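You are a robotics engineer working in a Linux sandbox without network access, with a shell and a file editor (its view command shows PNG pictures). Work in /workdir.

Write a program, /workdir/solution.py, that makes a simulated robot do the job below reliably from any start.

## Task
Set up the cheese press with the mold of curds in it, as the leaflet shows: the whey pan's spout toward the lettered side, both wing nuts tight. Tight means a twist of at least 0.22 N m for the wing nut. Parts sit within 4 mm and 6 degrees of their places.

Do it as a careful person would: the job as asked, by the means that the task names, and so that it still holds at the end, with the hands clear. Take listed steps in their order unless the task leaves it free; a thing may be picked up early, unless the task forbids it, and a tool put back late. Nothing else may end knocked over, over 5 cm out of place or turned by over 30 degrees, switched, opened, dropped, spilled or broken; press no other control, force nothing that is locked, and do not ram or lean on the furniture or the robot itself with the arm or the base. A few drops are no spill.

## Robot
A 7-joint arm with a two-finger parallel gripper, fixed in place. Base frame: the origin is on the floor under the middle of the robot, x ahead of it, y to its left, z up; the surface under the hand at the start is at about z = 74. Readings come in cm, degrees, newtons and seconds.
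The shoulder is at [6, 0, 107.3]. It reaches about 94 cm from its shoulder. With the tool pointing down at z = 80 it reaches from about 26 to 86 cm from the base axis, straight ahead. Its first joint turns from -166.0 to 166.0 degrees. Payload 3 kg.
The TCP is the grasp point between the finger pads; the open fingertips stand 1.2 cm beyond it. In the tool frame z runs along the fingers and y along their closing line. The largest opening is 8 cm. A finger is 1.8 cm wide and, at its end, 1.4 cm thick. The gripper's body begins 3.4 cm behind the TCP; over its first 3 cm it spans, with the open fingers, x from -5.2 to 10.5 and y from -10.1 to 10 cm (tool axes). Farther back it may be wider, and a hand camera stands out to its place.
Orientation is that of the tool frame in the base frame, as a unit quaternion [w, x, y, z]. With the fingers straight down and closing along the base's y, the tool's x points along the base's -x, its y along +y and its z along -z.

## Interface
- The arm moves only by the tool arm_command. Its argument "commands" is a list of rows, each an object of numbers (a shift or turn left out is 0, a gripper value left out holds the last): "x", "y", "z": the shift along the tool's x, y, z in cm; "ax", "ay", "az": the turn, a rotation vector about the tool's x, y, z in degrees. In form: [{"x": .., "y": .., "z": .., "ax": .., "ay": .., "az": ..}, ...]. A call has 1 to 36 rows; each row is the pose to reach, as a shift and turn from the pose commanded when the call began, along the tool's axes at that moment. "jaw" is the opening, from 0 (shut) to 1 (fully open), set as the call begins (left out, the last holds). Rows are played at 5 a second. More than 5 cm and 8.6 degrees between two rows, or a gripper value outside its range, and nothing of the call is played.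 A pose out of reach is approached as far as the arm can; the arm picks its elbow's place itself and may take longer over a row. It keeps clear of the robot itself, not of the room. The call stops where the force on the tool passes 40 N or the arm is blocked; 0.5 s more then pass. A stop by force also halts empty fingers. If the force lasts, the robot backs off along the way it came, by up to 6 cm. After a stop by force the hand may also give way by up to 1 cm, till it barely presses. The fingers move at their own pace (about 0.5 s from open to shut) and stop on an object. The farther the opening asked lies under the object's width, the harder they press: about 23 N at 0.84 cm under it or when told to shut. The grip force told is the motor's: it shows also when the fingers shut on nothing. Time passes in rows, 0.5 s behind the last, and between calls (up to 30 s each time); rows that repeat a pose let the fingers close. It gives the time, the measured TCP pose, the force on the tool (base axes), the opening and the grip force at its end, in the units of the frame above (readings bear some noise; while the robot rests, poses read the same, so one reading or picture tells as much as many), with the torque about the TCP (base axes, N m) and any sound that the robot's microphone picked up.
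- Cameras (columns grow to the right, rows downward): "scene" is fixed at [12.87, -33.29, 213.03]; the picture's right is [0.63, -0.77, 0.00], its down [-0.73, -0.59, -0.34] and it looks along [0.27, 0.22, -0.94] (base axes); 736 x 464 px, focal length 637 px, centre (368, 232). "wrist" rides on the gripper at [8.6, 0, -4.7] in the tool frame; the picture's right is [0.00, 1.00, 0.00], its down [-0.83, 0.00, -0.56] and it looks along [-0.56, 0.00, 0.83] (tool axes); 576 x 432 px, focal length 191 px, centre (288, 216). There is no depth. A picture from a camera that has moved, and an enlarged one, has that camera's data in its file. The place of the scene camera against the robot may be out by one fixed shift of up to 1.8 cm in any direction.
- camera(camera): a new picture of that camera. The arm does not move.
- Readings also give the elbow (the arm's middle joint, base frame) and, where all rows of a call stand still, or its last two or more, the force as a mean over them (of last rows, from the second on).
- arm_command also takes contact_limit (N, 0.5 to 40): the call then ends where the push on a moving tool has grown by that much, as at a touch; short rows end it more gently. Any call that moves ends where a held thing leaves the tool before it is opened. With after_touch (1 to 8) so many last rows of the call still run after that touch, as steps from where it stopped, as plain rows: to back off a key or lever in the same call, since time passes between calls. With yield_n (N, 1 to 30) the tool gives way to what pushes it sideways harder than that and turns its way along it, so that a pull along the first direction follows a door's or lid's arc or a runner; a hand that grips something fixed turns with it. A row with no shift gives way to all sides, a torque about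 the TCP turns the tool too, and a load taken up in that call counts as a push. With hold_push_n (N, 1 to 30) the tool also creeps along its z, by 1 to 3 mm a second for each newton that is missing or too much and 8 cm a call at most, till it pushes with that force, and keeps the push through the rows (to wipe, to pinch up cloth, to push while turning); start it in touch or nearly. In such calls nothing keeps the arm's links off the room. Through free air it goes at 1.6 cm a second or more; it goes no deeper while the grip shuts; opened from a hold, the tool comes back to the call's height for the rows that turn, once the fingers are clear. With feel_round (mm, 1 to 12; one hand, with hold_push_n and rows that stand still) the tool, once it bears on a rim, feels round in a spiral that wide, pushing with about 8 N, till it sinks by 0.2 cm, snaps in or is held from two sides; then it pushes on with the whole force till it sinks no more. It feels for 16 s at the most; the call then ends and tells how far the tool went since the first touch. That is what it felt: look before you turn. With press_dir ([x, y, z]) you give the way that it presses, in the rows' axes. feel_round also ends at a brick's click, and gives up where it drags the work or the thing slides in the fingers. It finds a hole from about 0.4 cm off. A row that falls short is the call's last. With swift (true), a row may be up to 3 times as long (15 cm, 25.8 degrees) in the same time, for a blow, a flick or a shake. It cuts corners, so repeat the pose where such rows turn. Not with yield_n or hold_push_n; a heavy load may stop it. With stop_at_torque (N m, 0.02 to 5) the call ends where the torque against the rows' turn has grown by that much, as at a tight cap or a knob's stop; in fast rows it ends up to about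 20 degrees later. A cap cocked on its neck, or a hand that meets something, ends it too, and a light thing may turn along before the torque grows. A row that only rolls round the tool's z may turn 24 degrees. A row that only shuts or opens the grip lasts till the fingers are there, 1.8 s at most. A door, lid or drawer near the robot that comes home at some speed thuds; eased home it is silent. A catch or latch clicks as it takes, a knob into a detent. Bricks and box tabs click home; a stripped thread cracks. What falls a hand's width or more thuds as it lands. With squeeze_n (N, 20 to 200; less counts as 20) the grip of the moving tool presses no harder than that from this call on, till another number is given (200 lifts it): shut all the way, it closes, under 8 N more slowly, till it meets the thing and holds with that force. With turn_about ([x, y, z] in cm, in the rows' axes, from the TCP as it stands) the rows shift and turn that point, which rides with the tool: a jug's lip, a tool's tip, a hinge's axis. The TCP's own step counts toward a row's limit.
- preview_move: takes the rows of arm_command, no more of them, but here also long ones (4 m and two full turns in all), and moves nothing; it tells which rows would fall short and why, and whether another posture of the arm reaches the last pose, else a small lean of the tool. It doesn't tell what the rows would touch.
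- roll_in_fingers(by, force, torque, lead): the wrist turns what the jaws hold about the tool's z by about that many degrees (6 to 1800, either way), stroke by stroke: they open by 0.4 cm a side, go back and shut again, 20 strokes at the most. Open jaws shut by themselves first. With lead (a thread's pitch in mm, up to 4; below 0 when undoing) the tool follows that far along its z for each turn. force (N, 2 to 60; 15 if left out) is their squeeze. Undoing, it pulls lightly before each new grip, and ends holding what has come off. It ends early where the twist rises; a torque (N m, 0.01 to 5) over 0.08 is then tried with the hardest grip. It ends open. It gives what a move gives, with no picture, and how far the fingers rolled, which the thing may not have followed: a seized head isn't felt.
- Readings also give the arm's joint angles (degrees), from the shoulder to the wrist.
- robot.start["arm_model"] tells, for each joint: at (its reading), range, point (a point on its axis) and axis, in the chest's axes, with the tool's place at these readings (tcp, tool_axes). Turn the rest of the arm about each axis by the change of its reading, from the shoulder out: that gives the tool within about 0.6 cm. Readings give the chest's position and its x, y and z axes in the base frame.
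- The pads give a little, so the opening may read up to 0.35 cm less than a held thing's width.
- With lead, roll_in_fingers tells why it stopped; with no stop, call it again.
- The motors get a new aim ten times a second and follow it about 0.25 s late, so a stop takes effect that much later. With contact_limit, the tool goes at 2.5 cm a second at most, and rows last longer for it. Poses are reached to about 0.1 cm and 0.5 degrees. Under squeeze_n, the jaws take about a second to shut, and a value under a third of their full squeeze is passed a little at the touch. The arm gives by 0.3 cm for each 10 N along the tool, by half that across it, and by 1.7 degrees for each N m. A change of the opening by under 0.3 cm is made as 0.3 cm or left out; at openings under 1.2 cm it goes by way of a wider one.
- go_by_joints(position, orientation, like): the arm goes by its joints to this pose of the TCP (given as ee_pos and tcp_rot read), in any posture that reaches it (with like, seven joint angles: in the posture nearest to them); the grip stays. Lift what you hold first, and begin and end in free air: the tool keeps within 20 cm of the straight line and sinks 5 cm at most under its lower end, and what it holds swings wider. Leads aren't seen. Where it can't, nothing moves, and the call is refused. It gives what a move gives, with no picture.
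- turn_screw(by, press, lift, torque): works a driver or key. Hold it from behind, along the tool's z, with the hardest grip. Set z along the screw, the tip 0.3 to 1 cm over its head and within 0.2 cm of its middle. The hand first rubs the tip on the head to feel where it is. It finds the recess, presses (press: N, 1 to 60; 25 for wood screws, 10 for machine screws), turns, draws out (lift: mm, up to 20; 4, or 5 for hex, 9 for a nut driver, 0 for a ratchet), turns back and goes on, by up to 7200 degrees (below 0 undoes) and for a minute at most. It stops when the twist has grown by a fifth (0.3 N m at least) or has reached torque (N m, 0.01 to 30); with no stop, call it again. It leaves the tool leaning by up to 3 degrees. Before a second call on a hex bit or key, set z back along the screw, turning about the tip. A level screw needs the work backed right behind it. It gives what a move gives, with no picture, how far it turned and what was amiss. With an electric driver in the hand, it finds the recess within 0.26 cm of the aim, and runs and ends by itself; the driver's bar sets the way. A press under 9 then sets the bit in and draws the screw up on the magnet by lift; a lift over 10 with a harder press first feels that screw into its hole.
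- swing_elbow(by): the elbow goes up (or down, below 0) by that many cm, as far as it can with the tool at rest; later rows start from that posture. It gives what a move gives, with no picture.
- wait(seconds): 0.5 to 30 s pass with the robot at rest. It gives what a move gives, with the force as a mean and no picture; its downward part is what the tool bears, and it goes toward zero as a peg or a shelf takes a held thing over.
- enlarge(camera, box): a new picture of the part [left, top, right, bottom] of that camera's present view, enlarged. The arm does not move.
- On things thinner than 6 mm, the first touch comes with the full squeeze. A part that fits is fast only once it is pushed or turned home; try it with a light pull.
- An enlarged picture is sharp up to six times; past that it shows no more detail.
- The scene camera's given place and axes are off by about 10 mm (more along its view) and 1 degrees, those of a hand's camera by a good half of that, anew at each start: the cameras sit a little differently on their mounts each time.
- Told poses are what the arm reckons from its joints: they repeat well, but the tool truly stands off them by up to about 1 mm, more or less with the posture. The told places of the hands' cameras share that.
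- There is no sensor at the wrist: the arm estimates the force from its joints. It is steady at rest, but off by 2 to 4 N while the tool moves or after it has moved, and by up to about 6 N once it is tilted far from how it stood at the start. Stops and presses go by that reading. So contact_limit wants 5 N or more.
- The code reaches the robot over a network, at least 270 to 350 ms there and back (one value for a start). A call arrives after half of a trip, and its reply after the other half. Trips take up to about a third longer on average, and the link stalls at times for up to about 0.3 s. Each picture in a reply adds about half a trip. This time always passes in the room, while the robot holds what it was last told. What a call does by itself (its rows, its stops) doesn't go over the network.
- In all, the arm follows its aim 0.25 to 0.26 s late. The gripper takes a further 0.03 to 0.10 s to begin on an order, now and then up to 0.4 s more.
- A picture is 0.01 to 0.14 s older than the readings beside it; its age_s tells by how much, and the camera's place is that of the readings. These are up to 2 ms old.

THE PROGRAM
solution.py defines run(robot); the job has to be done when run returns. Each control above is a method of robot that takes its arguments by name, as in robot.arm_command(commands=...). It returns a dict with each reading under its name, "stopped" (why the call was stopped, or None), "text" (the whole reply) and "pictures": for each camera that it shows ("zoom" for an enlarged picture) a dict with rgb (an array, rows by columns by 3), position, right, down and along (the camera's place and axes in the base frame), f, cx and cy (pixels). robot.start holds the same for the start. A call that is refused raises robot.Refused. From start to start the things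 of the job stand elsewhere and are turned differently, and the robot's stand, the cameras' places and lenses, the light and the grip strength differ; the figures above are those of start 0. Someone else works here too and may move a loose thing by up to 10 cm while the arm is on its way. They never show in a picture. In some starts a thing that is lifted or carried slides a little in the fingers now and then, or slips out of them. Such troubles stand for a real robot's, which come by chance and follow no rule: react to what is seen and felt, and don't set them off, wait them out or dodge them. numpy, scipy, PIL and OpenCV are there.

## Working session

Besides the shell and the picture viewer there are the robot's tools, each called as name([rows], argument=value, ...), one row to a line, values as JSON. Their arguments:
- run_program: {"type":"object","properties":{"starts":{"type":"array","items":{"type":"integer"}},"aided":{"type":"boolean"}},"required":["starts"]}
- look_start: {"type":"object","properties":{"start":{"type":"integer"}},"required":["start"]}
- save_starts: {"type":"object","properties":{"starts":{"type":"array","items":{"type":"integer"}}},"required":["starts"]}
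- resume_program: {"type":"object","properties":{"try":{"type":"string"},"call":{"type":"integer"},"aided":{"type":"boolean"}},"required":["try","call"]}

Start 0 reads:
clock: 0.0
ee_pos: [44.8, -18.62, 100.17]
tcp_rot: [0.0, 0.0, 1.0, 0.0]
contact_force: [0.0, 0.0, 0.0]
moment: [0.0, 0.0, 0.0]
grip_width: 8.0
finger_force: 0.1
joint angles: [17.9, -20.1, -43.3, 145.5, -17.7, 50.8, -12.2]
elbow: [2.79, -7.0, 138.99]
chest position: [-0.02, 0.01, 107.3]
chest axes: [[1.0, 0.0, 0.0], [0.0, 1.0, 0.0], [0.0, 0.0, 1.0]]
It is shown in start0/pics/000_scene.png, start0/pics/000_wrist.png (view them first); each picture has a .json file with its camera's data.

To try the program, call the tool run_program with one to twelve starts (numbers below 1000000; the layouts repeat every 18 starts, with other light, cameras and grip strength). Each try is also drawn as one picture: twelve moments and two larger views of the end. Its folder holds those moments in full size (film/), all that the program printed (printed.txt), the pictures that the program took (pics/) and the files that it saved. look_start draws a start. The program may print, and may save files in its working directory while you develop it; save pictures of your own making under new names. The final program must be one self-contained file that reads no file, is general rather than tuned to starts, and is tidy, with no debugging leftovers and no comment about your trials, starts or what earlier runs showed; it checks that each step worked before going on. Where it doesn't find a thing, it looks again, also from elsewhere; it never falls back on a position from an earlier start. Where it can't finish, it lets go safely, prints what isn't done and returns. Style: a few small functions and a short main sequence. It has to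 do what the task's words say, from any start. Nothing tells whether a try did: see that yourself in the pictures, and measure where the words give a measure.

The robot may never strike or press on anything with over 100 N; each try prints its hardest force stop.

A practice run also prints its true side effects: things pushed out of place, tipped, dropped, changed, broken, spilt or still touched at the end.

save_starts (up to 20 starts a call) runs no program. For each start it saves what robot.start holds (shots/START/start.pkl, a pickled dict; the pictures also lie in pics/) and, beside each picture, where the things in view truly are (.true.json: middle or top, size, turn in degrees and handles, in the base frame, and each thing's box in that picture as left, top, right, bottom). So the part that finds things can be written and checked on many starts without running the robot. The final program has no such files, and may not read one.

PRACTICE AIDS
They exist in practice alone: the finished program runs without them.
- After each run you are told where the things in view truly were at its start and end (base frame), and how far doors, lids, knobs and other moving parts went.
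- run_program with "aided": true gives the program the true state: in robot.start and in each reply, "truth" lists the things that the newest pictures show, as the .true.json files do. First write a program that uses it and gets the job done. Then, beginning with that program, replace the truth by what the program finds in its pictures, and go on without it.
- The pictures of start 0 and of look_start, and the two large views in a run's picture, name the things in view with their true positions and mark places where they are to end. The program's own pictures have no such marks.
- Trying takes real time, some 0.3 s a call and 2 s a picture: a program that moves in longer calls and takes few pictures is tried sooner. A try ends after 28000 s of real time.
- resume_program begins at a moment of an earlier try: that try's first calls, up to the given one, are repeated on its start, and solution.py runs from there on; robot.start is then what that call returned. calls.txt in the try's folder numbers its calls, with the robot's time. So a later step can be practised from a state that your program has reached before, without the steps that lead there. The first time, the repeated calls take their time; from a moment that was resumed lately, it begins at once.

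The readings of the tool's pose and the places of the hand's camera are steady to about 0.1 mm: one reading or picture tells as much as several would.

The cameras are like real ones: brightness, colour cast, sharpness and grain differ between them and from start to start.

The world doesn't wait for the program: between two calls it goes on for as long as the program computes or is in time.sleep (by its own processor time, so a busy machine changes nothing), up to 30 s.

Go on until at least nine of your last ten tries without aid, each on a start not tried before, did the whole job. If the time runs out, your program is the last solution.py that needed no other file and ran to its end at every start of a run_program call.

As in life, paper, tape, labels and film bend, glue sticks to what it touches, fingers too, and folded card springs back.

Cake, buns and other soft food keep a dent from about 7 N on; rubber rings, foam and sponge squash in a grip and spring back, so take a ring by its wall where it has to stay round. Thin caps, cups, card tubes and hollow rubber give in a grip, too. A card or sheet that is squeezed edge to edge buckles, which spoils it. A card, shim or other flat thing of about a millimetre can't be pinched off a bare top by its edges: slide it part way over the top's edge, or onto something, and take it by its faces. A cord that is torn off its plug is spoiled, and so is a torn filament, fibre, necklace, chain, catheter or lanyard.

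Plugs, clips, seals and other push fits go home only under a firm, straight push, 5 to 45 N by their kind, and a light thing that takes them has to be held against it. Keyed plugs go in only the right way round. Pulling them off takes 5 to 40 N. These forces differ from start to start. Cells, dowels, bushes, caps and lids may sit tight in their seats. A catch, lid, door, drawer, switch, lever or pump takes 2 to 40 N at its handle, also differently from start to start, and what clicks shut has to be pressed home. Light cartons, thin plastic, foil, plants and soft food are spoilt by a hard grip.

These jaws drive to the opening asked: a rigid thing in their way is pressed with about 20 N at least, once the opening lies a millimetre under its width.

```bash
cd /workdir; ls -laR . | head -50; cat start0/pics/*.json; nproc; free -g; python3 -c "import sys, numpy, scipy, cv2; print(sys.version, numpy.__version__, scipy.__version__, cv2.__version__)"
```

```text
.:
total 16
drwxr-xr-x  4 agent agent 4096 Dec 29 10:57 .
drwxr-xr-x 22 root  root  4096 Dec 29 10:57 ..
drwxr-xr-x  2 agent agent 4096 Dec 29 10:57 pics
drwxr-xr-x  3 agent agent 4096 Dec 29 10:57 start0

./pics:
total 8
drwxr-xr-x 2 agent agent 4096 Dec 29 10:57 .
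drwxr-xr-x 4 agent agent 4096 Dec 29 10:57 ..

./start0:
total 12
drwxr-xr-x 3 agent agent 4096 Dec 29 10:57 .
drwxr-xr-x 4 agent agent 4096 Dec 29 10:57 ..
drwxr-xr-x 2 agent agent 4096 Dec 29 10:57 pics

./start0/pics:
total 868
drwxr-xr-x 2 agent agent   4096 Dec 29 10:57 .
drwxr-xr-x 3 agent agent   4096 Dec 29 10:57 ..
-rw-r--r-- 1 agent agent    197 Jan  1  1970 000_scene.json
-rw-r--r-- 1 agent agent 520491 Jan  1  1970 000_scene.png
-rw-r--r-- 1 agent agent    191 Jan  1  1970 000_wrist.json
-rw-r--r-- 1 agent agent 346118 Jan  1  1970 000_wrist.png
{"position": [12.87, -33.29, 213.03], "right": [0.6326, -0.7745, 0.0], "down": [-0.7273, -0.5941, -0.3436], "along": [0.2661, 0.2174, -0.9391], "f": 637.4, "cx": 368.0, "cy": 232.0, "age_s": 0.092}{"position": [36.16, -18.73, 104.91], "right": [0.0001, 1.0, 0.0016], "down": [0.8258, -0.001, 0.564], "along": [0.564, 0.0013, -0.8258], "f": 191.4, "cx": 288.0, "cy": 216.0, "age_s": 0.084}2
               total        used        free      shared  buff/cache   available
Mem:               3           0           3           0           0           3
Swap:              0           0           0
3.13.15 (main, Aug  5 2026, 12:25:43) [GCC 15.3.0] 2.3.5 1.16.1 4.12.0
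```

View /workdir/start0/pics/000_scene.png

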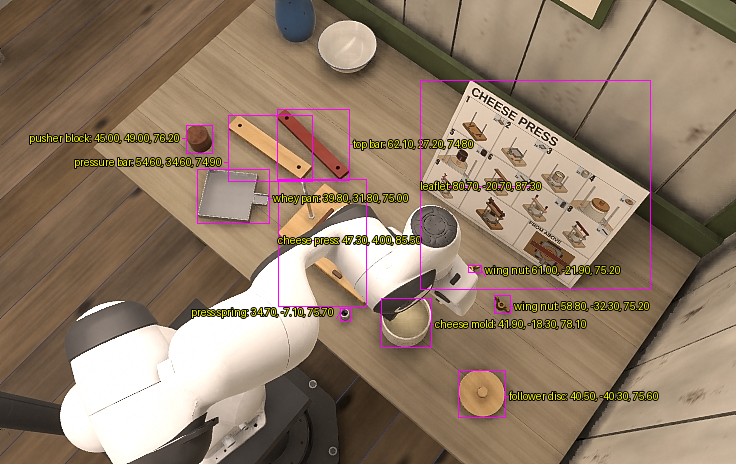

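View /workdir/start0/pics/000_wrist.png

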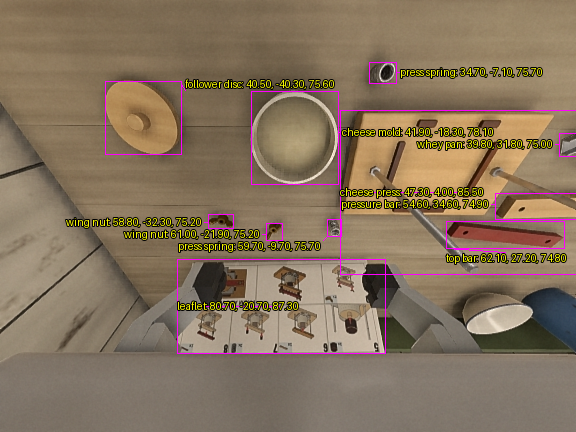

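save_starts(starts=[0,1,2,3,4,5,6,7,8,9,10,11,12,13,14,15,16,17])

```text
shots/0: start.pkl, pics/000_scene.true.json, pics/000_wrist.true.json
shots/1: start.pkl, pics/000_scene.true.json, pics/000_wrist.true.json
shots/2: start.pkl, pics/000_scene.true.json, pics/000_wrist.true.json
shots/3: start.pkl, pics/000_scene.true.json, pics/000_wrist.true.json
shots/4: start.pkl, pics/000_scene.true.json, pics/000_wrist.true.json
shots/5: start.pkl, pics/000_scene.true.json, pics/000_wrist.true.json
shots/6: start.pkl, pics/000_scene.true.json, pics/000_wrist.true.json
shots/7: start.pkl, pics/000_scene.true.json, pics/000_wrist.true.json
shots/8: start.pkl, pics/000_scene.true.json, pics/000_wrist.true.json
shots/9: start.pkl, pics/000_scene.true.json, pics/000_wrist.true.json
shots/10: start.pkl, pics/000_scene.true.json, pics/000_wrist.true.json
shots/11: start.pkl, pics/000_scene.true.json, pics/000_wrist.true.json
shots/12: start.pkl, pics/000_scene.true.json, pics/000_wrist.true.json
shots/13: start.pkl, pics/000_scene.true.json, pics/000_wrist.true.json
shots/14: start.pkl, pics/000_scene.true.json, pics/000_wrist.true.json
shots/15: start.pkl, pics/000_scene.true.json, pics/000_wrist.true.json
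shots/16: start.pkl, pics/000_scene.true.json, pics/000_wrist.true.json
shots/17: start.pkl, pics/000_scene.true.json, pics/000_wrist.true.json
```

look_start(start=1)

```text
clock: 0.0
ee_pos: [5.89, 47.18, 105.29]
tcp_rot: [0.0, 0.0, 1.0, 0.0]
contact_force: [0.0, 0.0, 0.0]
moment: [0.0, 0.0, 0.0]
grip_width: 8.01
finger_force: 0.1
joint angles: [63.0, -13.1, 26.1, 134.6, 6.8, 57.4, 84.8]
elbow: [2.82, 1.71, 139.8]
chest position: [-0.0, -0.0, 107.3]
chest axes: [[1.0, 0.0004, 0.0], [-0.0004, 1.0, 0.0], [0.0, 0.0, 1.0]]
pictures: runs/002_start1/pics/000_scene.png, runs/002_start1/pics/000_wrist.png
```

```bash
cd /workdir; cat shots/0/pics/000_scene.true.json; echo; cat shots/0/pics/000_wrist.true.json; echo; python3 -c "
import pickle
d=pickle.load(open('shots/0/start.pkl','rb'))
for k,v in d.items():
    if k=='pictures':
        for c,p in v.items(): print(c,{a:(b.shape if a=='rgb' else b) for a,b in p.items()})
    else: print(k,':',v)
"; ls shots/0/pics
```

```text
{"time_s": 0.0, "things": [{"name": "cheese press", "centre": [47.3, 4.0, 85.5], "size": [26.0, 16.5, 23.1], "yaw": -90.0, "tilt": 0, "foot_top_z": [74.0, 97.1], "box": [278, 179, 366, 306]}, {"name": "whey pan", "centre": [39.8, 31.8, 75.0], "size": [12.2, 15.5, 2.0], "yaw": 33.0, "tilt": 0, "foot_top_z": [74.0, 76.0], "box": [197, 169, 269, 223]}, {"name": "cheese mold", "centre": [41.9, -18.3, 78.1], "size": [10.5, 10.5, 8.2], "yaw": -29.0, "tilt": 0, "foot_top_z": [74.0, 82.2], "box": [381, 298, 431, 347]}, {"name": "follower disc", "centre": [40.5, -40.3, 75.6], "size": [9.6, 9.6, 3.3], "yaw": 78.0, "tilt": 0, "foot_top_z": [74.0, 77.3], "box": [458, 370, 505, 417]}, {"name": "pusher block", "centre": [45.0, 49.0, 76.2], "size": [5.4, 5.4, 4.4], "yaw": 13.0, "tilt": 0, "foot_top_z": [74.0, 78.4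], "box": [186, 125, 212, 153]}, {"name": "pressure bar", "centre": [54.6, 34.6, 74.9], "size": [23.6, 4.2, 1.8], "yaw": -88.0, "tilt": 0, "foot_top_z": [74.0, 75.8], "box": [228, 115, 312, 181]}, {"name": "press spring", "centre": [34.7, -7.1, 75.7], "size": [2.1, 2.0, 3.4], "yaw": 166.0, "tilt": 0, "foot_top_z": [74.0, 77.4], "box": [340, 308, 350, 321]}, {"name": "press spring", "centre": [59.7, -9.7, 75.7], "size": [2.1, 2.0, 3.4], "yaw": -70.0, "tilt": 0, "foot_top_z": [74.0, 77.4]}, {"name": "top bar", "centre": [62.1, 27.2, 74.8], "size": [23.6, 3.0, 1.6], "yaw": -97.0, "tilt": 0, "foot_top_z": [74.0, 75.6], "box": [277, 109, 349, 180]}, {"name": "wing nut", "centre": [61.0, -21.9, 75.2], "size": [4.8, 2.2, 2.4], "yaw": 139.0, "tilt": 0, "foot_top_z": [74.0, 76.4], "box": [468, 265, 481, 272]}, {"name": "wing nut", "centre": [58.8, -32.3, 75.2], "size": [4.8, 2.2, 2.4], "yaw": -102.0, "tilt": 0, "foot_top_z": [74.0, 76.4], "box": [494, 295, 510, 313]}, {"name": "leaflet", "centre": [80.7, -20.7, 87.3], "size": [42.0, 19.3, 26.5], "yaw": -88.0, "tilt": 0, "foot_top_z": [74.0, 100.5], "box": [420, 80, 650, 289]}]}
{"time_s": 0.0, "things": [{"name": "cheese press", "centre": [47.3, 4.0, 85.5], "size": [26.0, 16.5, 23.1], "yaw": -90.0, "tilt": 0, "foot_top_z": [74.0, 97.1], "box": [340, 110, 576, 274]}, {"name": "whey pan", "centre": [39.8, 31.8, 75.0], "size": [12.2, 15.5, 2.0], "yaw": 33.0, "tilt": 0, "foot_top_z": [74.0, 76.0], "box": [559, 133, 576, 156]}, {"name": "cheese mold", "centre": [41.9, -18.3, 78.1], "size": [10.5, 10.5, 8.2], "yaw": -29.0, "tilt": 0, "foot_top_z": [74.0, 82.2], "box": [251, 91, 338, 184]}, {"name": "follower disc", "centre": [40.5, -40.3, 75.6], "size": [9.6, 9.6, 3.3], "yaw": 78.0, "tilt": 0, "foot_top_z": [74.0, 77.3], "box": [105, 81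, 181, 154]}, {"name": "pusher block", "centre": [45.0, 49.0, 76.2], "size": [5.4, 5.4, 4.4], "yaw": 13.0, "tilt": 0, "foot_top_z": [74.0, 78.4]}, {"name": "pressure bar", "centre": [54.6, 34.6, 74.9], "size": [23.6, 4.2, 1.8], "yaw": -88.0, "tilt": 0, "foot_top_z": [74.0, 75.8], "box": [495, 193, 576, 219]}, {"name": "press spring", "centre": [34.7, -7.1, 75.7], "size": [2.1, 2.0, 3.4], "yaw": 166.0, "tilt": 0, "foot_top_z": [74.0, 77.4], "box": [369, 62, 396, 83]}, {"name": "press spring", "centre": [59.7, -9.7, 75.7], "size": [2.1, 2.0, 3.4], "yaw": -70.0, "tilt": 0, "foot_top_z": [74.0, 77.4], "box": [327, 219, 341, 236]}, {"name": "top bar", "centre": [62.1, 27.2, 74.8], "size": [23.6, 3.0, 1.6], "yaw": -97.0, "tilt": 0, "foot_top_z": [74.0, 75.6], "box": [446, 221, 564, 248]}, {"name": "wing nut", "centre": [61.0, -21.9, 75.2], "size": [4.8, 2.2, 2.4], "yaw": 139.0, "tilt": 0, "foot_top_z": [74.0, 76.4], "box": [266, 223, 282, 240]}, {"name": "wing nut", "centre": [58.8, -32.3, 75.2], "size": [4.8, 2.2, 2.4], "yaw": -102.0, "tilt": 0, "foot_top_z": [74.0, 76.4], "box": [208, 214, 233, 228]}, {"name": "leaflet", "centre": [80.7, -20.7, 87.3], "size": [42.0, 19.3, 26.5], "yaw": -88.0, "tilt": 0, "foot_top_z": [74.0, 100.5], "box": [177, 259, 385, 353]}]}
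stopped : None
text : clock: 0.0
ee_pos: [44.8, -18.62, 100.17]
tcp_rot: [0.0, 0.0, 1.0, 0.0]
contact_force: [0.0, 0.0, 0.0]
moment: [0.0, 0.0, 0.0]
grip_width: 8.0
finger_force: 0.1
joint angles: [17.9, -20.1, -43.3, 145.5, -17.7, 50.8, -12.2]
elbow: [2.79, -7.0, 138.99]
chest position: [-0.02, 0.01, 107.3]
chest axes: [[1.0, 0.0, 0.0], [0.0, 1.0, 0.0], [0.0, 0.0, 1.0]]
clock : 0.0
ee_pos : [44.8, -18.62, 100.17]
tcp_rot : [0.0, 0.0, 1.0, 0.0]
contact_force : [0.0, 0.0, 0.0]
moment : [0.0, 0.0, 0.0]
grip_width : 8.0
finger_force : 0.1
joint angles : [17.9, -20.1, -43.3, 145.5, -17.7, 50.8, -12.2]
elbow : [2.79, -7.0, 138.99]
chest position : [-0.02, 0.01, 107.3]
chest axes : [[1.0, 0.0, 0.0], [0.0, 1.0, 0.0], [0.0, 0.0, 1.0]]
scene {'position': array([ 12.87, -33.29, 213.03]), 'right': array([ 0.6326, -0.7745,  0.    ]), 'down': array([-0.7273, -0.5941, -0.3436]), 'along': array([ 0.2661,  0.2174, -0.9391]), 'f': 637.4, 'cx': 368.0, 'cy': 232.0, 'age_s': 0.092, 'rgb': (464, 736, 3)}
wrist {'position': array([ 36.16, -18.73, 104.91]), 'right': array([1.0e-04, 1.0e+00, 1.6e-03]), 'down': array([ 0.8258, -0.001 ,  0.564 ]), 'along': array([ 0.564 ,  0.0013, -0.8258]), 'f': 191.4, 'cx': 288.0, 'cy': 216.0, 'age_s': 0.084, 'rgb': (432, 576, 3)}
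arm_model : {'at': [17.93, -20.07, -43.31, 145.46, -17.68, 50.8, -12.19], 'range': [[-164.0, 164.0], [-99.0, 99.0], [-164.0, 164.0], [6.0, 174.0], [-164.0, 164.0], [-33.0, 179.0], [-209.0, 119.0]], 'point': [[6.0, 0.0, 0.0], [6.0, 0.0, 0.0], [-4.32, -3.34, 29.68], [2.79, -6.99, 31.74], [36.2, -16.77, 13.56], [36.2, -16.77, 13.56], [44.8, -18.63, 2.86]], 'axis': [[0.0, 0.0, 1.0], [-0.3078, 0.9514, 0.0], [-0.3265, -0.1056, 0.9393], [0.389, 0.8907, 0.2354], [0.7574, -0.1637, -0.6321], [0.2114, 0.9774, 0.0001], [-0.0001, 0.0001, -1.0]], 'slides': [False, False, False, False, False, False, False], 'tcp': [44.8, -18.63, -7.14], 'tool_axes': [[-1.0, 0.0002, 0.0001], [0.0002, 1.0, 0.0001], [-0.0001, 0.0001, -1.0]]}
000_scene.json
000_scene.png
000_scene.true.json
000_wrist.json
000_wrist.png
000_wrist.true.json
```

View /workdir/runs/002_start1/pics/000_scene.png

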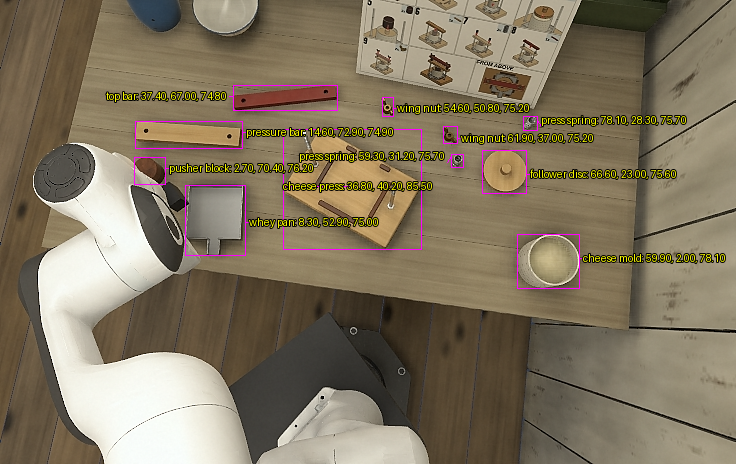

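```bash
cd /workdir; mkdir -p dev; cat > dev/mont.py <<'E'
import pickle, numpy as np, cv2, json
for cam in ('scene','wrist'):
  for g in range(3):
    ims=[]
    for s in range(g*6,g*6+6):
        d=pickle.load(open(f'shots/{s}/start.pkl','rb'))
        im=d['pictures'][cam]['rgb'][:,:,::-1].copy()
        cv2.putText(im,str(s),(5,25),0,0.9,(0,255,255),2)
        ims.append(im)
    cv2.imwrite(f'dev/m_{cam}{g}.png',np.vstack([np.hstack(ims[i:i+2]) for i in (0,2,4)]))
for s in range(18):
    d=pickle.load(open(f'shots/{s}/start.pkl','rb'))
    t=json.load(open(f'shots/{s}/pics/000_scene.true.json'))
    p=d['pictures']['scene']
    print(s,d['ee_pos'],d['tcp_rot'],d['joint angles'],p['position'],p['along'],p['f'],d['pictures']['wrist']['f'])
    for x in t['things']: print('    ',x['name'],x['centre'],x['size'],x['yaw'],x['tilt'],x['foot_top_z'],'r=%.0f'%np.hypot(x['centre'][0]-6,x['centre'][1]),'box' in x, [k for k in x if k not in('name','centre','size','yaw','tilt','foot_top_z','box')])
E
python3 dev/mont.py
```

```text
0 [44.8, -18.62, 100.17] [0.0, 0.0, 1.0, 0.0] [17.9, -20.1, -43.3, 145.5, -17.7, 50.8, -12.2] [ 12.87 -33.29 213.03] [ 0.2661  0.2174 -0.9391] 637.4 191.4
     cheese press [47.3, 4.0, 85.5] [26.0, 16.5, 23.1] -90.0 0 [74.0, 97.1] r=41 True []
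     whey pan [39.8, 31.8, 75.0] [12.2, 15.5, 2.0] 33.0 0 [74.0, 76.0] r=46 True []
     cheese mold [41.9, -18.3, 78.1] [10.5, 10.5, 8.2] -29.0 0 [74.0, 82.2] r=40 True []
     follower disc [40.5, -40.3, 75.6] [9.6, 9.6, 3.3] 78.0 0 [74.0, 77.3] r=53 True []
     pusher block [45.0, 49.0, 76.2] [5.4, 5.4, 4.4] 13.0 0 [74.0, 78.4] r=63 True []
     pressure bar [54.6, 34.6, 74.9] [23.6, 4.2, 1.8] -88.0 0 [74.0, 75.8] r=60 True []
     press spring [34.7, -7.1, 75.7] [2.1, 2.0, 3.4] 166.0 0 [74.0, 77.4] r=30 True []
     press spring [59.7, -9.7, 75.7] [2.1, 2.0, 3.4] -70.0 0 [74.0, 77.4] r=55 False []
     top bar [62.1, 27.2, 74.8] [23.6, 3.0, 1.6] -97.0 0 [74.0, 75.6] r=62 True []
     wing nut [61.0, -21.9, 75.2] [4.8, 2.2, 2.4] 139.0 0 [74.0, 76.4] r=59 True []
     wing nut [58.8, -32.3, 75.2] [4.8, 2.2, 2.4] -102.0 0 [74.0, 76.4] r=62 True []
     leaflet [80.7, -20.7, 87.3] [42.0, 19.3, 26.5] -88.0 0 [74.0, 100.5] r=78 True []
1 [5.89, 47.18, 105.29] [0.0, 0.0, 1.0, 0.0] [63.0, -13.1, 26.1, 134.6, 6.8, 57.4, 84.8] [ 24.17  16.75 186.15] [ 0.1048  0.138  -0.9849] 509.4 191.4
     cheese press [36.8, 40.2, 85.5] [26.0, 16.5, 23.1] 114.0 0 [74.0, 97.1] r=51 True []
     whey pan [8.3, 52.9, 75.0] [12.2, 15.5, 2.0] -37.0 0 [74.0, 76.0] r=53 True []
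     cheese mold [59.9, 2.0, 78.1] [10.5, 10.5, 8.2] -78.0 0 [74.0, 82.2] r=54 True []
     follower disc [66.6, 23.0, 75.6] [9.6, 9.6, 3.3] -134.0 0 [74.0, 77.3] r=65 True []
     pusher block [2.7, 70.4, 76.2] [5.4, 5.4, 4.4] -10.0 0 [74.0, 78.4] r=70 True []
     pressure bar [14.6, 72.9, 74.9] [23.6, 4.2, 1.8] 139.0 0 [74.0, 75.8] r=73 True []
     press spring [59.3, 31.2, 75.7] [2.1, 2.0, 3.4] 116.0 0 [74.0, 77.4] r=62 True []
     press spring [78.1, 28.3, 75.7] [2.1, 2.0, 3.4] 149.0 0 [74.0, 77.4] r=77 True []
     top bar [37.4, 67.0, 74.8] [23.6, 3.0, 1.6] 149.0 0 [74.0, 75.6] r=74 True []
     wing nut [54.6, 50.8, 75.2] [4.8, 2.2, 2.4] 83.0 0 [74.0, 76.4] r=70 True []
     wing nut [61.9, 37.0, 75.2] [4.8, 2.2, 2.4] 87.0 0 [74.0, 76.4] r=67 True []
2 [17.18, 35.25, 109.62] [0.0, 0.0, 1.0, -0.001] [71.9, -32.9, 0.4, 146.8, 0.2, 66.2, 72.2] [ 37.67   8.53 188.56] [ 0.1411  0.2361 -0.9614] 451.9 191.4
     cheese press [50.6, 43.0, 85.5] [26.0, 16.5, 23.1] 131.0 0 [74.0, 97.1] r=62 True []
     whey pan [24.5, 51.9, 75.0] [12.2, 15.5, 2.0] 72.0 0 [74.0, 76.0] r=55 True []
     cheese mold [53.6, 15.0, 78.1] [10.5, 10.5, 8.2] -151.0 0 [74.0, 82.2] r=50 True []
     follower disc [70.9, 10.3, 75.6] [9.6, 9.6, 3.3] 74.0 0 [74.0, 77.3] r=66 True []
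     pusher block [13.2, 71.6, 76.2] [5.4, 5.4, 4.4] -20.0 0 [74.0, 78.4] r=72 True []
     pressure bar [29.3, 68.9, 74.9] [23.6, 4.2, 1.8] -44.0 0 [74.0, 75.8] r=73 True []
     press spring [59.2, 55.3, 75.7] [2.1, 2.0, 3.4] 62.0 0 [74.0, 77.4] r=77 True []
     press spring [48.0, 27.4, 75.7] [2.1, 2.0, 3.4] -171.0 0 [74.0, 77.4] r=50 True []
     top bar [36.9, 78.1, 74.8] [23.6, 3.0, 1.6] 138.0 0 [74.0, 75.6] r=84 True []
     wing nut [78.6, 27.8, 75.2] [4.8, 2.2, 2.4] -71.0 0 [74.0, 76.4] r=78 True []
     wing nut [69.3, 33.0, 75.2] [4.8, 2.2, 2.4] -81.0 0 [74.0, 76.4] r=71 True []
3 [-3.48, 44.84, 109.72] [-0.001, 0.0, 1.0, -0.001] [51.3, -24.3, 45.8, 132.0, 18.8, 66.8, 86.8] [-59.64  48.27 111.76] [ 0.9597 -0.0268 -0.2797] 633.9 191.4
     cheese press [22.3, 41.4, 85.5] [26.0, 16.5, 23.1] -37.0 0 [74.0, 97.1] r=44 True []
     whey pan [7.9, 59.4, 75.0] [12.2, 15.5, 2.0] -48.0 0 [74.0, 76.0] r=59 True []
     cheese mold [40.3, 24.9, 78.1] [10.5, 10.5, 8.2] 115.0 0 [74.0, 82.2] r=42 True []
     follower disc [56.0, 16.5, 75.6] [9.6, 9.6, 3.3] -11.0 0 [74.0, 77.3] r=53 True []
     pusher block [1.0, 73.4, 76.2] [5.4, 5.4, 4.4] -33.0 0 [74.0, 78.4] r=74 True []
     pressure bar [12.1, 73.1, 74.9] [23.6, 4.2, 1.8] -42.0 0 [74.0, 75.8] r=73 True []
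     press spring [24.5, 60.4, 75.7] [2.1, 2.0, 3.4] 139.0 0 [74.0, 77.4] r=63 True []
     press spring [38.0, 64.2, 75.7] [2.1, 2.0, 3.4] 95.0 0 [74.0, 77.4] r=72 True []
     top bar [27.8, 77.8, 74.8] [23.6, 3.0, 1.6] -48.0 0 [74.0, 75.6] r=81 True []
     wing nut [66.8, 21.4, 75.2] [4.8, 2.2, 2.4] 25.0 0 [74.0, 76.4] r=64 False []
     wing nut [53.4, 36.6, 75.2] [4.8, 2.2, 2.4] 126.0 0 [74.0, 76.4] r=60 True []
4 [5.79, 50.23, 102.47] [0.0, 0.0, 1.0, 0.0] [71.6, -4.8, 18.5, 131.2, 1.9, 53.4, 88.8] [ 39.1    1.75 179.4 ] [ 0.0718  0.3034 -0.9502] 568.7 191.4
     cheese press [36.8, 33.0, 85.5] [26.0, 16.5, 23.1] -44.0 0 [74.0, 97.1] r=45 True []
     whey pan [18.7, 47.8, 75.0] [12.2, 15.5, 2.0] -31.0 0 [74.0, 76.0] r=49 True []
     cheese mold [57.5, 22.0, 78.1] [10.5, 10.5, 8.2] -26.0 0 [74.0, 82.2] r=56 True []
     follower disc [56.8, 3.0, 75.6] [9.6, 9.6, 3.3] -53.0 0 [74.0, 77.3] r=51 True []
     pusher block [5.2, 57.0, 76.2] [5.4, 5.4, 4.4] -135.0 0 [74.0, 78.4] r=57 True []
     pressure bar [29.2, 63.1, 74.9] [23.6, 4.2, 1.8] -72.0 0 [74.0, 75.8] r=67 True []
     press spring [33.3, 20.2, 75.7] [2.1, 2.0, 3.4] 168.0 0 [74.0, 77.4] r=34 True []
     press spring [76.0, 2.1, 75.7] [2.1, 2.0, 3.4] -33.0 0 [74.0, 77.4] r=70 True []
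     top bar [50.2, 56.3, 74.8] [23.6, 3.0, 1.6] -155.0 0 [74.0, 75.6] r=72 True []
     wing nut [54.0, 36.9, 75.2] [4.8, 2.2, 2.4] -154.0 0 [74.0, 76.4] r=61 True []
     wing nut [69.2, 17.6, 75.2] [4.8, 2.2, 2.4] -162.0 0 [74.0, 76.4] r=66 True []
5 [32.06, 41.49, 102.25] [0.001, -0.003, 1.0, -0.001] [57.6, -6.5, 0.3, 133.7, -0.1, 52.8, 57.6] [ 37.03  14.87 180.95] [ 0.0345  0.2756 -0.9607] 432.5 191.4
     cheese press [35.6, 46.6, 85.5] [26.0, 16.5, 23.1] -68.0 0 [74.0, 97.1] r=55 True []
     whey pan [7.5, 64.4, 75.0] [12.2, 15.5, 2.0] 160.0 0 [74.0, 76.0] r=64 True []
     cheese mold [49.3, 23.2, 78.1] [10.5, 10.5, 8.2] -50.0 0 [74.0, 82.2] r=49 True []
     follower disc [56.4, 11.3, 75.6] [9.6, 9.6, 3.3] -22.0 0 [74.0, 77.3] r=52 True []
     pusher block [-0.1, 76.0, 76.2] [5.4, 5.4, 4.4] 41.0 0 [74.0, 78.4] r=76 True []
     pressure bar [19.3, 73.9, 74.9] [23.6, 4.2, 1.8] -50.0 0 [74.0, 75.8] r=75 True []
     press spring [28.6, 29.2, 75.7] [2.1, 2.0, 3.4] 98.0 0 [74.0, 77.4] r=37 True []
     press spring [42.7, 61.8, 75.7] [2.1, 2.0, 3.4] 136.0 0 [74.0, 77.4] r=72 True []
     top bar [36.0, 78.4, 74.8] [23.6, 3.0, 1.6] -22.0 0 [74.0, 75.6] r=84 True []
     wing nut [60.3, 27.8, 75.2] [4.8, 2.2, 2.4] -53.0 0 [74.0, 76.4] r=61 True []
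     wing nut [59.9, 37.5, 75.2] [4.8, 2.2, 2.4] 63.0 0 [74.0, 76.4] r=66 True []
6 [50.69, 21.51, 100.48] [0.0, 0.0, 1.0, 0.0] [25.5, -4.0, 0.2, 133.8, 0.0, 50.3, 25.8] [ 23.6  -31.41 185.25] [ 0.2324  0.1436 -0.9619] 398.8 191.4
     cheese press [50.2, -6.4, 85.5] [26.0, 16.5, 23.1] -17.0 0 [74.0, 97.1] r=45 True []
     whey pan [38.5, 24.6, 75.0] [12.2, 15.5, 2.0] -83.0 0 [74.0, 76.0] r=41 True []
     cheese mold [37.1, -45.4, 78.1] [10.5, 10.5, 8.2] -97.0 0 [74.0, 82.2] r=55 True []
     follower disc [54.2, -36.6, 75.6] [9.6, 9.6, 3.3] 52.0 0 [74.0, 77.3] r=61 True []
     pusher block [45.7, 43.2, 76.2] [5.4, 5.4, 4.4] 133.0 0 [74.0, 78.4] r=59 True []
     pressure bar [53.4, 25.2, 74.9] [23.6, 4.2, 1.8] -77.0 0 [74.0, 75.8] r=54 True []
     press spring [32.5, -20.9, 75.7] [2.1, 2.0, 3.4] 66.0 0 [74.0, 77.4] r=34 True []
     press spring [65.6, -33.6, 75.7] [2.1, 2.0, 3.4] 168.0 0 [74.0, 77.4] r=68 True []
     top bar [64.0, 25.9, 74.8] [23.6, 3.0, 1.6] 81.0 0 [74.0, 75.6] r=64 True []
     wing nut [38.7, -23.6, 75.2] [4.8, 2.2, 2.4] 65.0 0 [74.0, 76.4] r=40 True []
     wing nut [52.4, -23.1, 75.2] [4.8, 2.2, 2.4] -160.0 0 [74.0, 76.4] r=52 True []
     bowl [87.2, 27.0, 77.1] [15.0, 14.3, 6.2] -88.0 0 [74.0, 80.2] r=86 True []
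7 [14.67, 41.37, 109.84] [0.0, 0.0, 1.0, 0.0] [76.9, -23.0, 1.1, 138.5, 0.5, 64.5, 77.8] [ 22.69  18.25 184.28] [ 0.1993  0.1953 -0.9603] 601.9 191.4
     cheese press [40.0, 41.8, 85.5] [26.0, 16.5, 23.1] -50.0 0 [74.0, 97.1] r=54 True []
     whey pan [14.8, 55.0, 75.0] [12.2, 15.5, 2.0] 60.0 0 [74.0, 76.0] r=56 True []
     cheese mold [60.5, 21.9, 78.1] [10.5, 10.5, 8.2] -128.0 0 [74.0, 82.2] r=59 True []
     follower disc [65.6, 2.4, 75.6] [9.6, 9.6, 3.3] -101.0 0 [74.0, 77.3] r=60 True []
     pusher block [43.5, 76.2, 76.2] [5.4, 5.4, 4.4] 148.0 0 [74.0, 78.4] r=85 True []
     pressure bar [15.7, 74.1, 74.9] [23.6, 4.2, 1.8] -52.0 0 [74.0, 75.8] r=75 True []
     press spring [57.9, 42.9, 75.7] [2.1, 2.0, 3.4] -58.0 0 [74.0, 77.4] r=67 True []
     press spring [71.1, 12.2, 75.7] [2.1, 2.0, 3.4] 57.0 0 [74.0, 77.4] r=66 True []
     top bar [30.7, 70.5, 74.8] [23.6, 3.0, 1.6] -48.0 0 [74.0, 75.6] r=75 True []
     wing nut [59.5, 51.2, 75.2] [4.8, 2.2, 2.4] 35.0 0 [74.0, 76.4] r=74 True []
     wing nut [75.9, 15.5, 75.2] [4.8, 2.2, 2.4] -170.0 0 [74.0, 76.4] r=72 True []
8 [23.25, 38.55, 103.36] [0.0, 0.0, 1.0, 0.0] [64.7, -19.1, 1.2, 144.9, 0.5, 54.2, 65.5] [-125.79   88.11  210.16] [ 0.7707 -0.2622 -0.5807] 637.4 191.4
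     cheese press [42.5, 28.3, 85.5] [26.0, 16.5, 23.1] 138.0 0 [74.0, 97.1] r=46 True []
     whey pan [16.0, 43.9, 75.0] [12.2, 15.5, 2.0] -85.0 0 [74.0, 76.0] r=45 True []
     cheese mold [63.0, 11.2, 78.1] [10.5, 10.5, 8.2] 154.0 0 [74.0, 82.2] r=58 True []
     follower disc [71.0, -7.0, 75.6] [9.6, 9.6, 3.3] -139.0 0 [74.0, 77.3] r=65 True []
     pusher block [51.9, 62.3, 76.2] [5.4, 5.4, 4.4] 58.0 0 [74.0, 78.4] r=77 True []
     pressure bar [27.4, 55.7, 74.9] [23.6, 4.2, 1.8] 137.0 0 [74.0, 75.8] r=60 True []
     press spring [76.2, 15.0, 75.7] [2.1, 2.0, 3.4] 178.0 0 [74.0, 77.4] r=72 False []
     press spring [59.3, 31.1, 75.7] [2.1, 2.0, 3.4] -139.0 0 [74.0, 77.4] r=62 True []
     top bar [39.6, 57.1, 74.8] [23.6, 3.0, 1.6] -46.0 0 [74.0, 75.6] r=66 True []
     wing nut [59.2, 21.6, 75.2] [4.8, 2.2, 2.4] -125.0 0 [74.0, 76.4] r=57 False []
     wing nut [55.4, -1.8, 75.2] [4.8, 2.2, 2.4] -68.0 0 [74.0, 76.4] r=49 True []
9 [45.03, 22.24, 99.8] [0.0, 0.0, 1.0, 0.0] [29.6, -11.1, 0.0, 142.9, 0.0, 48.3, 29.7] [ 29.45 -36.95 181.75] [ 0.2366  0.2174 -0.947 ] 430.2 191.4
     cheese press [55.6, -3.8, 85.5] [26.0, 16.5, 23.1] 51.0 0 [74.0, 97.1] r=50 True []
     whey pan [45.0, 22.4, 75.0] [12.2, 15.5, 2.0] -84.0 0 [74.0, 76.0] r=45 True []
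     cheese mold [38.7, -31.6, 78.1] [10.5, 10.5, 8.2] -151.0 0 [74.0, 82.2] r=45 True []
     follower disc [58.4, -31.7, 75.6] [9.6, 9.6, 3.3] -80.0 0 [74.0, 77.3] r=61 True []
     pusher block [43.7, 38.1, 76.2] [5.4, 5.4, 4.4] 134.0 0 [74.0, 78.4] r=54 True []
     pressure bar [60.0, 27.7, 74.9] [23.6, 4.2, 1.8] -92.0 0 [74.0, 75.8] r=61 True []
     press spring [35.7, -19.2, 75.7] [2.1, 2.0, 3.4] -19.0 0 [74.0, 77.4] r=35 True []
     press spring [51.9, -44.5, 75.7] [2.1, 2.0, 3.4] 22.0 0 [74.0, 77.4] r=64 True []
     top bar [68.5, 25.2, 74.8] [23.6, 3.0, 1.6] 101.0 0 [74.0, 75.6] r=67 True []
     wing nut [78.8, 8.1, 75.2] [4.8, 2.2, 2.4] 42.0 0 [74.0, 76.4] r=73 True []
     wing nut [68.2, -29.1, 75.2] [4.8, 2.2, 2.4] -78.0 0 [74.0, 76.4] r=69 True []
10 [36.01, -12.15, 108.42] [0.0, 0.001, 1.0, 0.001] [-10.0, -42.7, -10.8, 154.5, -7.8, 67.9, -14.9] [ 36.24  -0.93 186.89] [ 0.2194  0.0053 -0.9756] 579.7 191.4
     cheese press [59.4, 1.7, 85.5] [26.0, 16.5, 23.1] -106.0 0 [74.0, 97.1] r=53 True []
     whey pan [53.6, 35.0, 75.0] [12.2, 15.5, 2.0] 139.0 0 [74.0, 76.0] r=59 True []
     cheese mold [53.4, -30.8, 78.1] [10.5, 10.5, 8.2] -32.0 0 [74.0, 82.2] r=57 True []
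     follower disc [75.8, -41.7, 75.6] [9.6, 9.6, 3.3] 156.0 0 [74.0, 77.3] r=81 True []
     pusher block [88.1, 28.1, 76.2] [5.4, 5.4, 4.4] -16.0 0 [74.0, 78.4] r=87 True []
     pressure bar [71.1, 40.4, 74.9] [23.6, 4.2, 1.8] 92.0 0 [74.0, 75.8] r=77 True []
     press spring [79.7, -28.9, 75.7] [2.1, 2.0, 3.4] 111.0 0 [74.0, 77.4] r=79 True []
     press spring [77.2, -7.3, 75.7] [2.1, 2.0, 3.4] 132.0 0 [74.0, 77.4] r=72 True []
     top bar [85.2, 7.7, 74.8] [23.6, 3.0, 1.6] -124.0 0 [74.0, 75.6] r=80 True []
     wing nut [56.4, -48.6, 75.2] [4.8, 2.2, 2.4] 110.0 0 [74.0, 76.4] r=70 True []
     wing nut [51.8, -18.6, 75.2] [4.8, 2.2, 2.4] 117.0 0 [74.0, 76.4] r=49 True []
11 [37.74, 24.7, 106.51] [0.0, -0.001, 1.0, 0.0] [37.6, -25.1, 0.3, 145.3, 0.1, 59.7, 37.7] [ 28.33   7.48 213.49] [ 0.0842  0.28   -0.9563] 637.4 191.4
     cheese press [45.1, 50.7, 85.5] [26.0, 16.5, 23.1] -144.0 0 [74.0, 97.1] r=64 True []
     whey pan [18.3, 58.5, 75.0] [12.2, 15.5, 2.0] -101.0 0 [74.0, 76.0] r=60 True []
     cheese mold [52.6, 31.4, 78.1] [10.5, 10.5, 8.2] -147.0 0 [74.0, 82.2] r=56 True []
     follower disc [60.8, 9.2, 75.6] [9.6, 9.6, 3.3] -36.0 0 [74.0, 77.3] r=56 True []
     pusher block [8.8, 71.7, 76.2] [5.4, 5.4, 4.4] 66.0 0 [74.0, 78.4] r=72 True []
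     pressure bar [21.3, 78.8, 74.9] [23.6, 4.2, 1.8] -48.0 0 [74.0, 75.8] r=80 True []
     press spring [66.6, 23.9, 75.7] [2.1, 2.0, 3.4] 178.0 0 [74.0, 77.4] r=65 True []
     press spring [63.1, 42.5, 75.7] [2.1, 2.0, 3.4] 119.0 0 [74.0, 77.4] r=71 True []
     top bar [34.4, 75.4, 74.8] [23.6, 3.0, 1.6] -49.0 0 [74.0, 75.6] r=81 True []
     wing nut [33.5, 64.7, 75.2] [4.8, 2.2, 2.4] 8.0 0 [74.0, 76.4] r=70 True []
     wing nut [68.4, 46.5, 75.2] [4.8, 2.2, 2.4] 140.0 0 [74.0, 76.4] r=78 True []
12 [20.38, 38.5, 104.94] [0.0, -0.001, 1.0, 0.0] [68.4, -22.3, 1.1, 145.4, 0.5, 56.9, 69.0] [ 17.77  18.43 181.97] [ 0.1844  0.231  -0.9553] 566.6 191.4
     cheese press [34.8, 45.7, 85.5] [26.0, 16.5, 23.1] -133.0 0 [74.0, 97.1] r=54 True []
     whey pan [13.4, 57.4, 75.0] [12.2, 15.5, 2.0] -167.0 0 [74.0, 76.0] r=58 True []
     cheese mold [47.5, 23.9, 78.1] [10.5, 10.5, 8.2] -86.0 0 [74.0, 82.2] r=48 True []
     follower disc [57.8, 6.8, 75.6] [9.6, 9.6, 3.3] -37.0 0 [74.0, 77.3] r=52 True []
     pusher block [2.3, 71.3, 76.2] [5.4, 5.4, 4.4] 71.0 0 [74.0, 78.4] r=71 True []
     pressure bar [23.1, 72.9, 74.9] [23.6, 4.2, 1.8] -46.0 0 [74.0, 75.8] r=75 True []
     press spring [55.1, 32.9, 75.7] [2.1, 2.0, 3.4] 77.0 0 [74.0, 77.4] r=59 True []
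     press spring [46.6, 41.1, 75.7] [2.1, 2.0, 3.4] -156.0 0 [74.0, 77.4] r=58 True []
     top bar [48.0, 65.5, 74.8] [23.6, 3.0, 1.6] 135.0 0 [74.0, 75.6] r=78 True []
     wing nut [36.6, 29.8, 75.2] [4.8, 2.2, 2.4] -123.0 0 [74.0, 76.4] r=43 True []
     wing nut [53.3, 45.0, 75.2] [4.8, 2.2, 2.4] 155.0 0 [74.0, 76.4] r=65 True []
13 [39.14, -25.47, 101.5] [0.0, 0.001, 1.0, 0.0] [16.5, -29.6, -52.6, 145.8, -28.0, 56.6, -15.8] [ 23.03  23.08 185.06] [ 0.238  -0.1578 -0.9583] 424.0 191.4
     cheese press [47.2, 1.0, 85.5] [26.0, 16.5, 23.1] -87.0 0 [74.0, 97.1] r=41 True []
     whey pan [42.0, 28.0, 75.0] [12.2, 15.5, 2.0] -6.0 0 [74.0, 76.0] r=46 True []
     cheese mold [37.5, -23.9, 78.1] [10.5, 10.5, 8.2] -121.0 0 [74.0, 82.2] r=40 True []
     follower disc [51.2, -43.2, 75.6] [9.6, 9.6, 3.3] 68.0 0 [74.0, 77.3] r=63 True []
     pusher block [64.7, 24.7, 76.2] [5.4, 5.4, 4.4] -112.0 0 [74.0, 78.4] r=64 True []
     pressure bar [55.6, 28.0, 74.9] [23.6, 4.2, 1.8] -90.0 0 [74.0, 75.8] r=57 True []
     press spring [63.5, -2.4, 75.7] [2.1, 2.0, 3.4] 110.0 0 [74.0, 77.4] r=58 True []
     press spring [61.6, -25.0, 75.7] [2.1, 2.0, 3.4] -109.0 0 [74.0, 77.4] r=61 True []
     top bar [53.7, 49.7, 74.8] [23.6, 3.0, 1.6] 7.0 0 [74.0, 75.6] r=69 True []
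     wing nut [61.1, -20.0, 75.2] [4.8, 2.2, 2.4] 11.0 0 [74.0, 76.4] r=59 True []
     wing nut [55.0, -29.0, 75.2] [4.8, 2.2, 2.4] -85.0 0 [74.0, 76.4] r=57 True []
14 [41.7, -1.43, 107.26] [0.0, -0.001, 1.0, 0.0] [-1.1, -34.4, -1.2, 151.4, -0.7, 63.0, -1.7] [  9.15  76.07 138.63] [ 0.3926 -0.6765 -0.6231] 487.9 191.4
     cheese press [45.9, 6.1, 85.5] [26.0, 16.5, 23.1] 174.0 0 [74.0, 97.1] r=40 True []
     whey pan [39.4, 26.6, 75.0] [12.2, 15.5, 2.0] -86.0 0 [74.0, 76.0] r=43 True []
     cheese mold [43.7, -20.5, 78.1] [10.5, 10.5, 8.2] -5.0 0 [74.0, 82.2] r=43 True []
     follower disc [57.9, -40.8, 75.6] [9.6, 9.6, 3.3] 117.0 0 [74.0, 77.3] r=66 True []
     pusher block [34.6, 45.5, 76.2] [5.4, 5.4, 4.4] 157.0 0 [74.0, 78.4] r=54 True []
     pressure bar [53.1, 34.5, 74.9] [23.6, 4.2, 1.8] -81.0 0 [74.0, 75.8] r=58 True []
     press spring [45.6, -32.6, 75.7] [2.1, 2.0, 3.4] -111.0 0 [74.0, 77.4] r=51 False []
     press spring [40.9, -9.7, 75.7] [2.1, 2.0, 3.4] 162.0 0 [74.0, 77.4] r=36 True []
     top bar [67.5, 36.3, 74.8] [23.6, 3.0, 1.6] -116.0 0 [74.0, 75.6] r=71 True []
     wing nut [56.4, -8.0, 75.2] [4.8, 2.2, 2.4] -143.0 0 [74.0, 76.4] r=51 True []
     wing nut [54.5, -15.2, 75.2] [4.8, 2.2, 2.4] -23.0 0 [74.0, 76.4] r=51 True []
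     leaflet [71.8, -9.9, 87.3] [42.0, 19.3, 26.5] -92.0 0 [74.0, 100.5] r=67 True []
15 [38.65, 40.51, 106.07] [0.0, 0.0, 1.0, -0.001] [50.5, -4.0, 0.7, 124.8, 0.0, 59.2, 51.1] [ 35.95   6.19 183.6 ] [ 0.1482  0.2057 -0.9673] 481.3 191.4
     cheese press [40.2, 34.8, 85.5] [26.0, 16.5, 23.1] -47.0 0 [74.0, 97.1] r=49 True []
     whey pan [17.6, 48.9, 75.0] [12.2, 15.5, 2.0] -119.0 0 [74.0, 76.0] r=50 True []
     cheese mold [51.2, 12.8, 78.1] [10.5, 10.5, 8.2] 32.0 0 [74.0, 82.2] r=47 True []
     follower disc [77.9, 10.3, 75.6] [9.6, 9.6, 3.3] -175.0 0 [74.0, 77.3] r=73 True []
     pusher block [28.6, 57.6, 76.2] [5.4, 5.4, 4.4] -75.0 0 [74.0, 78.4] r=62 False []
     pressure bar [25.8, 76.1, 74.9] [23.6, 4.2, 1.8] 52.0 0 [74.0, 75.8] r=79 True []
     press spring [57.0, 46.0, 75.7] [2.1, 2.0, 3.4] -143.0 0 [74.0, 77.4] r=69 True []
     press spring [61.5, 20.2, 75.7] [2.1, 2.0, 3.4] -64.0 0 [74.0, 77.4] r=59 True []
     top bar [44.6, 67.6, 74.8] [23.6, 3.0, 1.6] 147.0 0 [74.0, 75.6] r=78 True []
     wing nut [63.3, 31.9, 75.2] [4.8, 2.2, 2.4] -135.0 0 [74.0, 76.4] r=66 True []
     wing nut [70.0, 23.3, 75.2] [4.8, 2.2, 2.4] 108.0 0 [74.0, 76.4] r=68 True []
16 [11.63, 39.51, 106.56] [0.0, 0.0, 1.0, 0.0] [76.5, -25.8, 5.1, 145.7, 2.5, 60.0, 79.8] [ 39.19  -3.91 179.14] [ 0.1237  0.3135 -0.9415] 478.0 191.4
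     cheese press [41.8, 34.3, 85.5] [26.0, 16.5, 23.1] 25.0 0 [74.0, 97.1] r=50 True []
     whey pan [23.9, 48.7, 75.0] [12.2, 15.5, 2.0] -68.0 0 [74.0, 76.0] r=52 True []
     cheese mold [54.3, 15.4, 78.1] [10.5, 10.5, 8.2] -35.0 0 [74.0, 82.2] r=51 True []
     follower disc [68.3, 0.4, 75.6] [9.6, 9.6, 3.3] -163.0 0 [74.0, 77.3] r=62 True []
     pusher block [13.3, 63.3, 76.2] [5.4, 5.4, 4.4] 134.0 0 [74.0, 78.4] r=64 True []
     pressure bar [43.9, 75.8, 74.9] [23.6, 4.2, 1.8] 140.0 0 [74.0, 75.8] r=85 True []
     press spring [62.4, 8.2, 75.7] [2.1, 2.0, 3.4] -42.0 0 [74.0, 77.4] r=57 True []
     press spring [54.2, 49.8, 75.7] [2.1, 2.0, 3.4] 137.0 0 [74.0, 77.4] r=69 True []
     top bar [40.7, 64.9, 74.8] [23.6, 3.0, 1.6] -48.0 0 [74.0, 75.6] r=74 True []
     wing nut [65.9, 24.7, 75.2] [4.8, 2.2, 2.4] 107.0 0 [74.0, 76.4] r=65 True []
     wing nut [70.3, 14.9, 75.2] [4.8, 2.2, 2.4] 56.0 0 [74.0, 76.4] r=66 True []
17 [38.29, -29.46, 102.8] [0.0, 0.0, 1.0, 0.0] [11.4, -25.7, -51.7, 141.8, -23.9, 57.2, -23.8] [ 12.92 -17.53 212.98] [ 0.2795  0.1055 -0.9543] 637.4 191.4
     cheese press [44.8, 3.9, 85.5] [26.0, 16.5, 23.1] 92.0 0 [74.0, 97.1] r=39 True []
     whey pan [36.9, 28.8, 75.0] [12.2, 15.5, 2.0] 76.0 0 [74.0, 76.0] r=42 True []
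     cheese mold [57.8, -23.1, 78.1] [10.5, 10.5, 8.2] 90.0 0 [74.0, 82.2] r=57 True []
     follower disc [52.7, -44.7, 75.6] [9.6, 9.6, 3.3] -94.0 0 [74.0, 77.3] r=65 True []
     pusher block [47.7, 41.8, 76.2] [5.4, 5.4, 4.4] 112.0 0 [74.0, 78.4] r=59 True []
     pressure bar [71.6, 15.8, 74.9] [23.6, 4.2, 1.8] 11.0 0 [74.0, 75.8] r=67 True []
     press spring [66.8, -15.8, 75.7] [2.1, 2.0, 3.4] 80.0 0 [74.0, 77.4] r=63 True []
     press spring [67.0, -30.3, 75.7] [2.1, 2.0, 3.4] 41.0 0 [74.0, 77.4] r=68 True []
     top bar [60.3, 31.1, 74.8] [23.6, 3.0, 1.6] -13.0 0 [74.0, 75.6] r=63 True []
     wing nut [38.5, -25.8, 75.2] [4.8, 2.2, 2.4] 85.0 0 [74.0, 76.4] r=41 False []
     wing nut [39.7, -44.8, 75.2] [4.8, 2.2, 2.4] -167.0 0 [74.0, 76.4] r=56 True []
```

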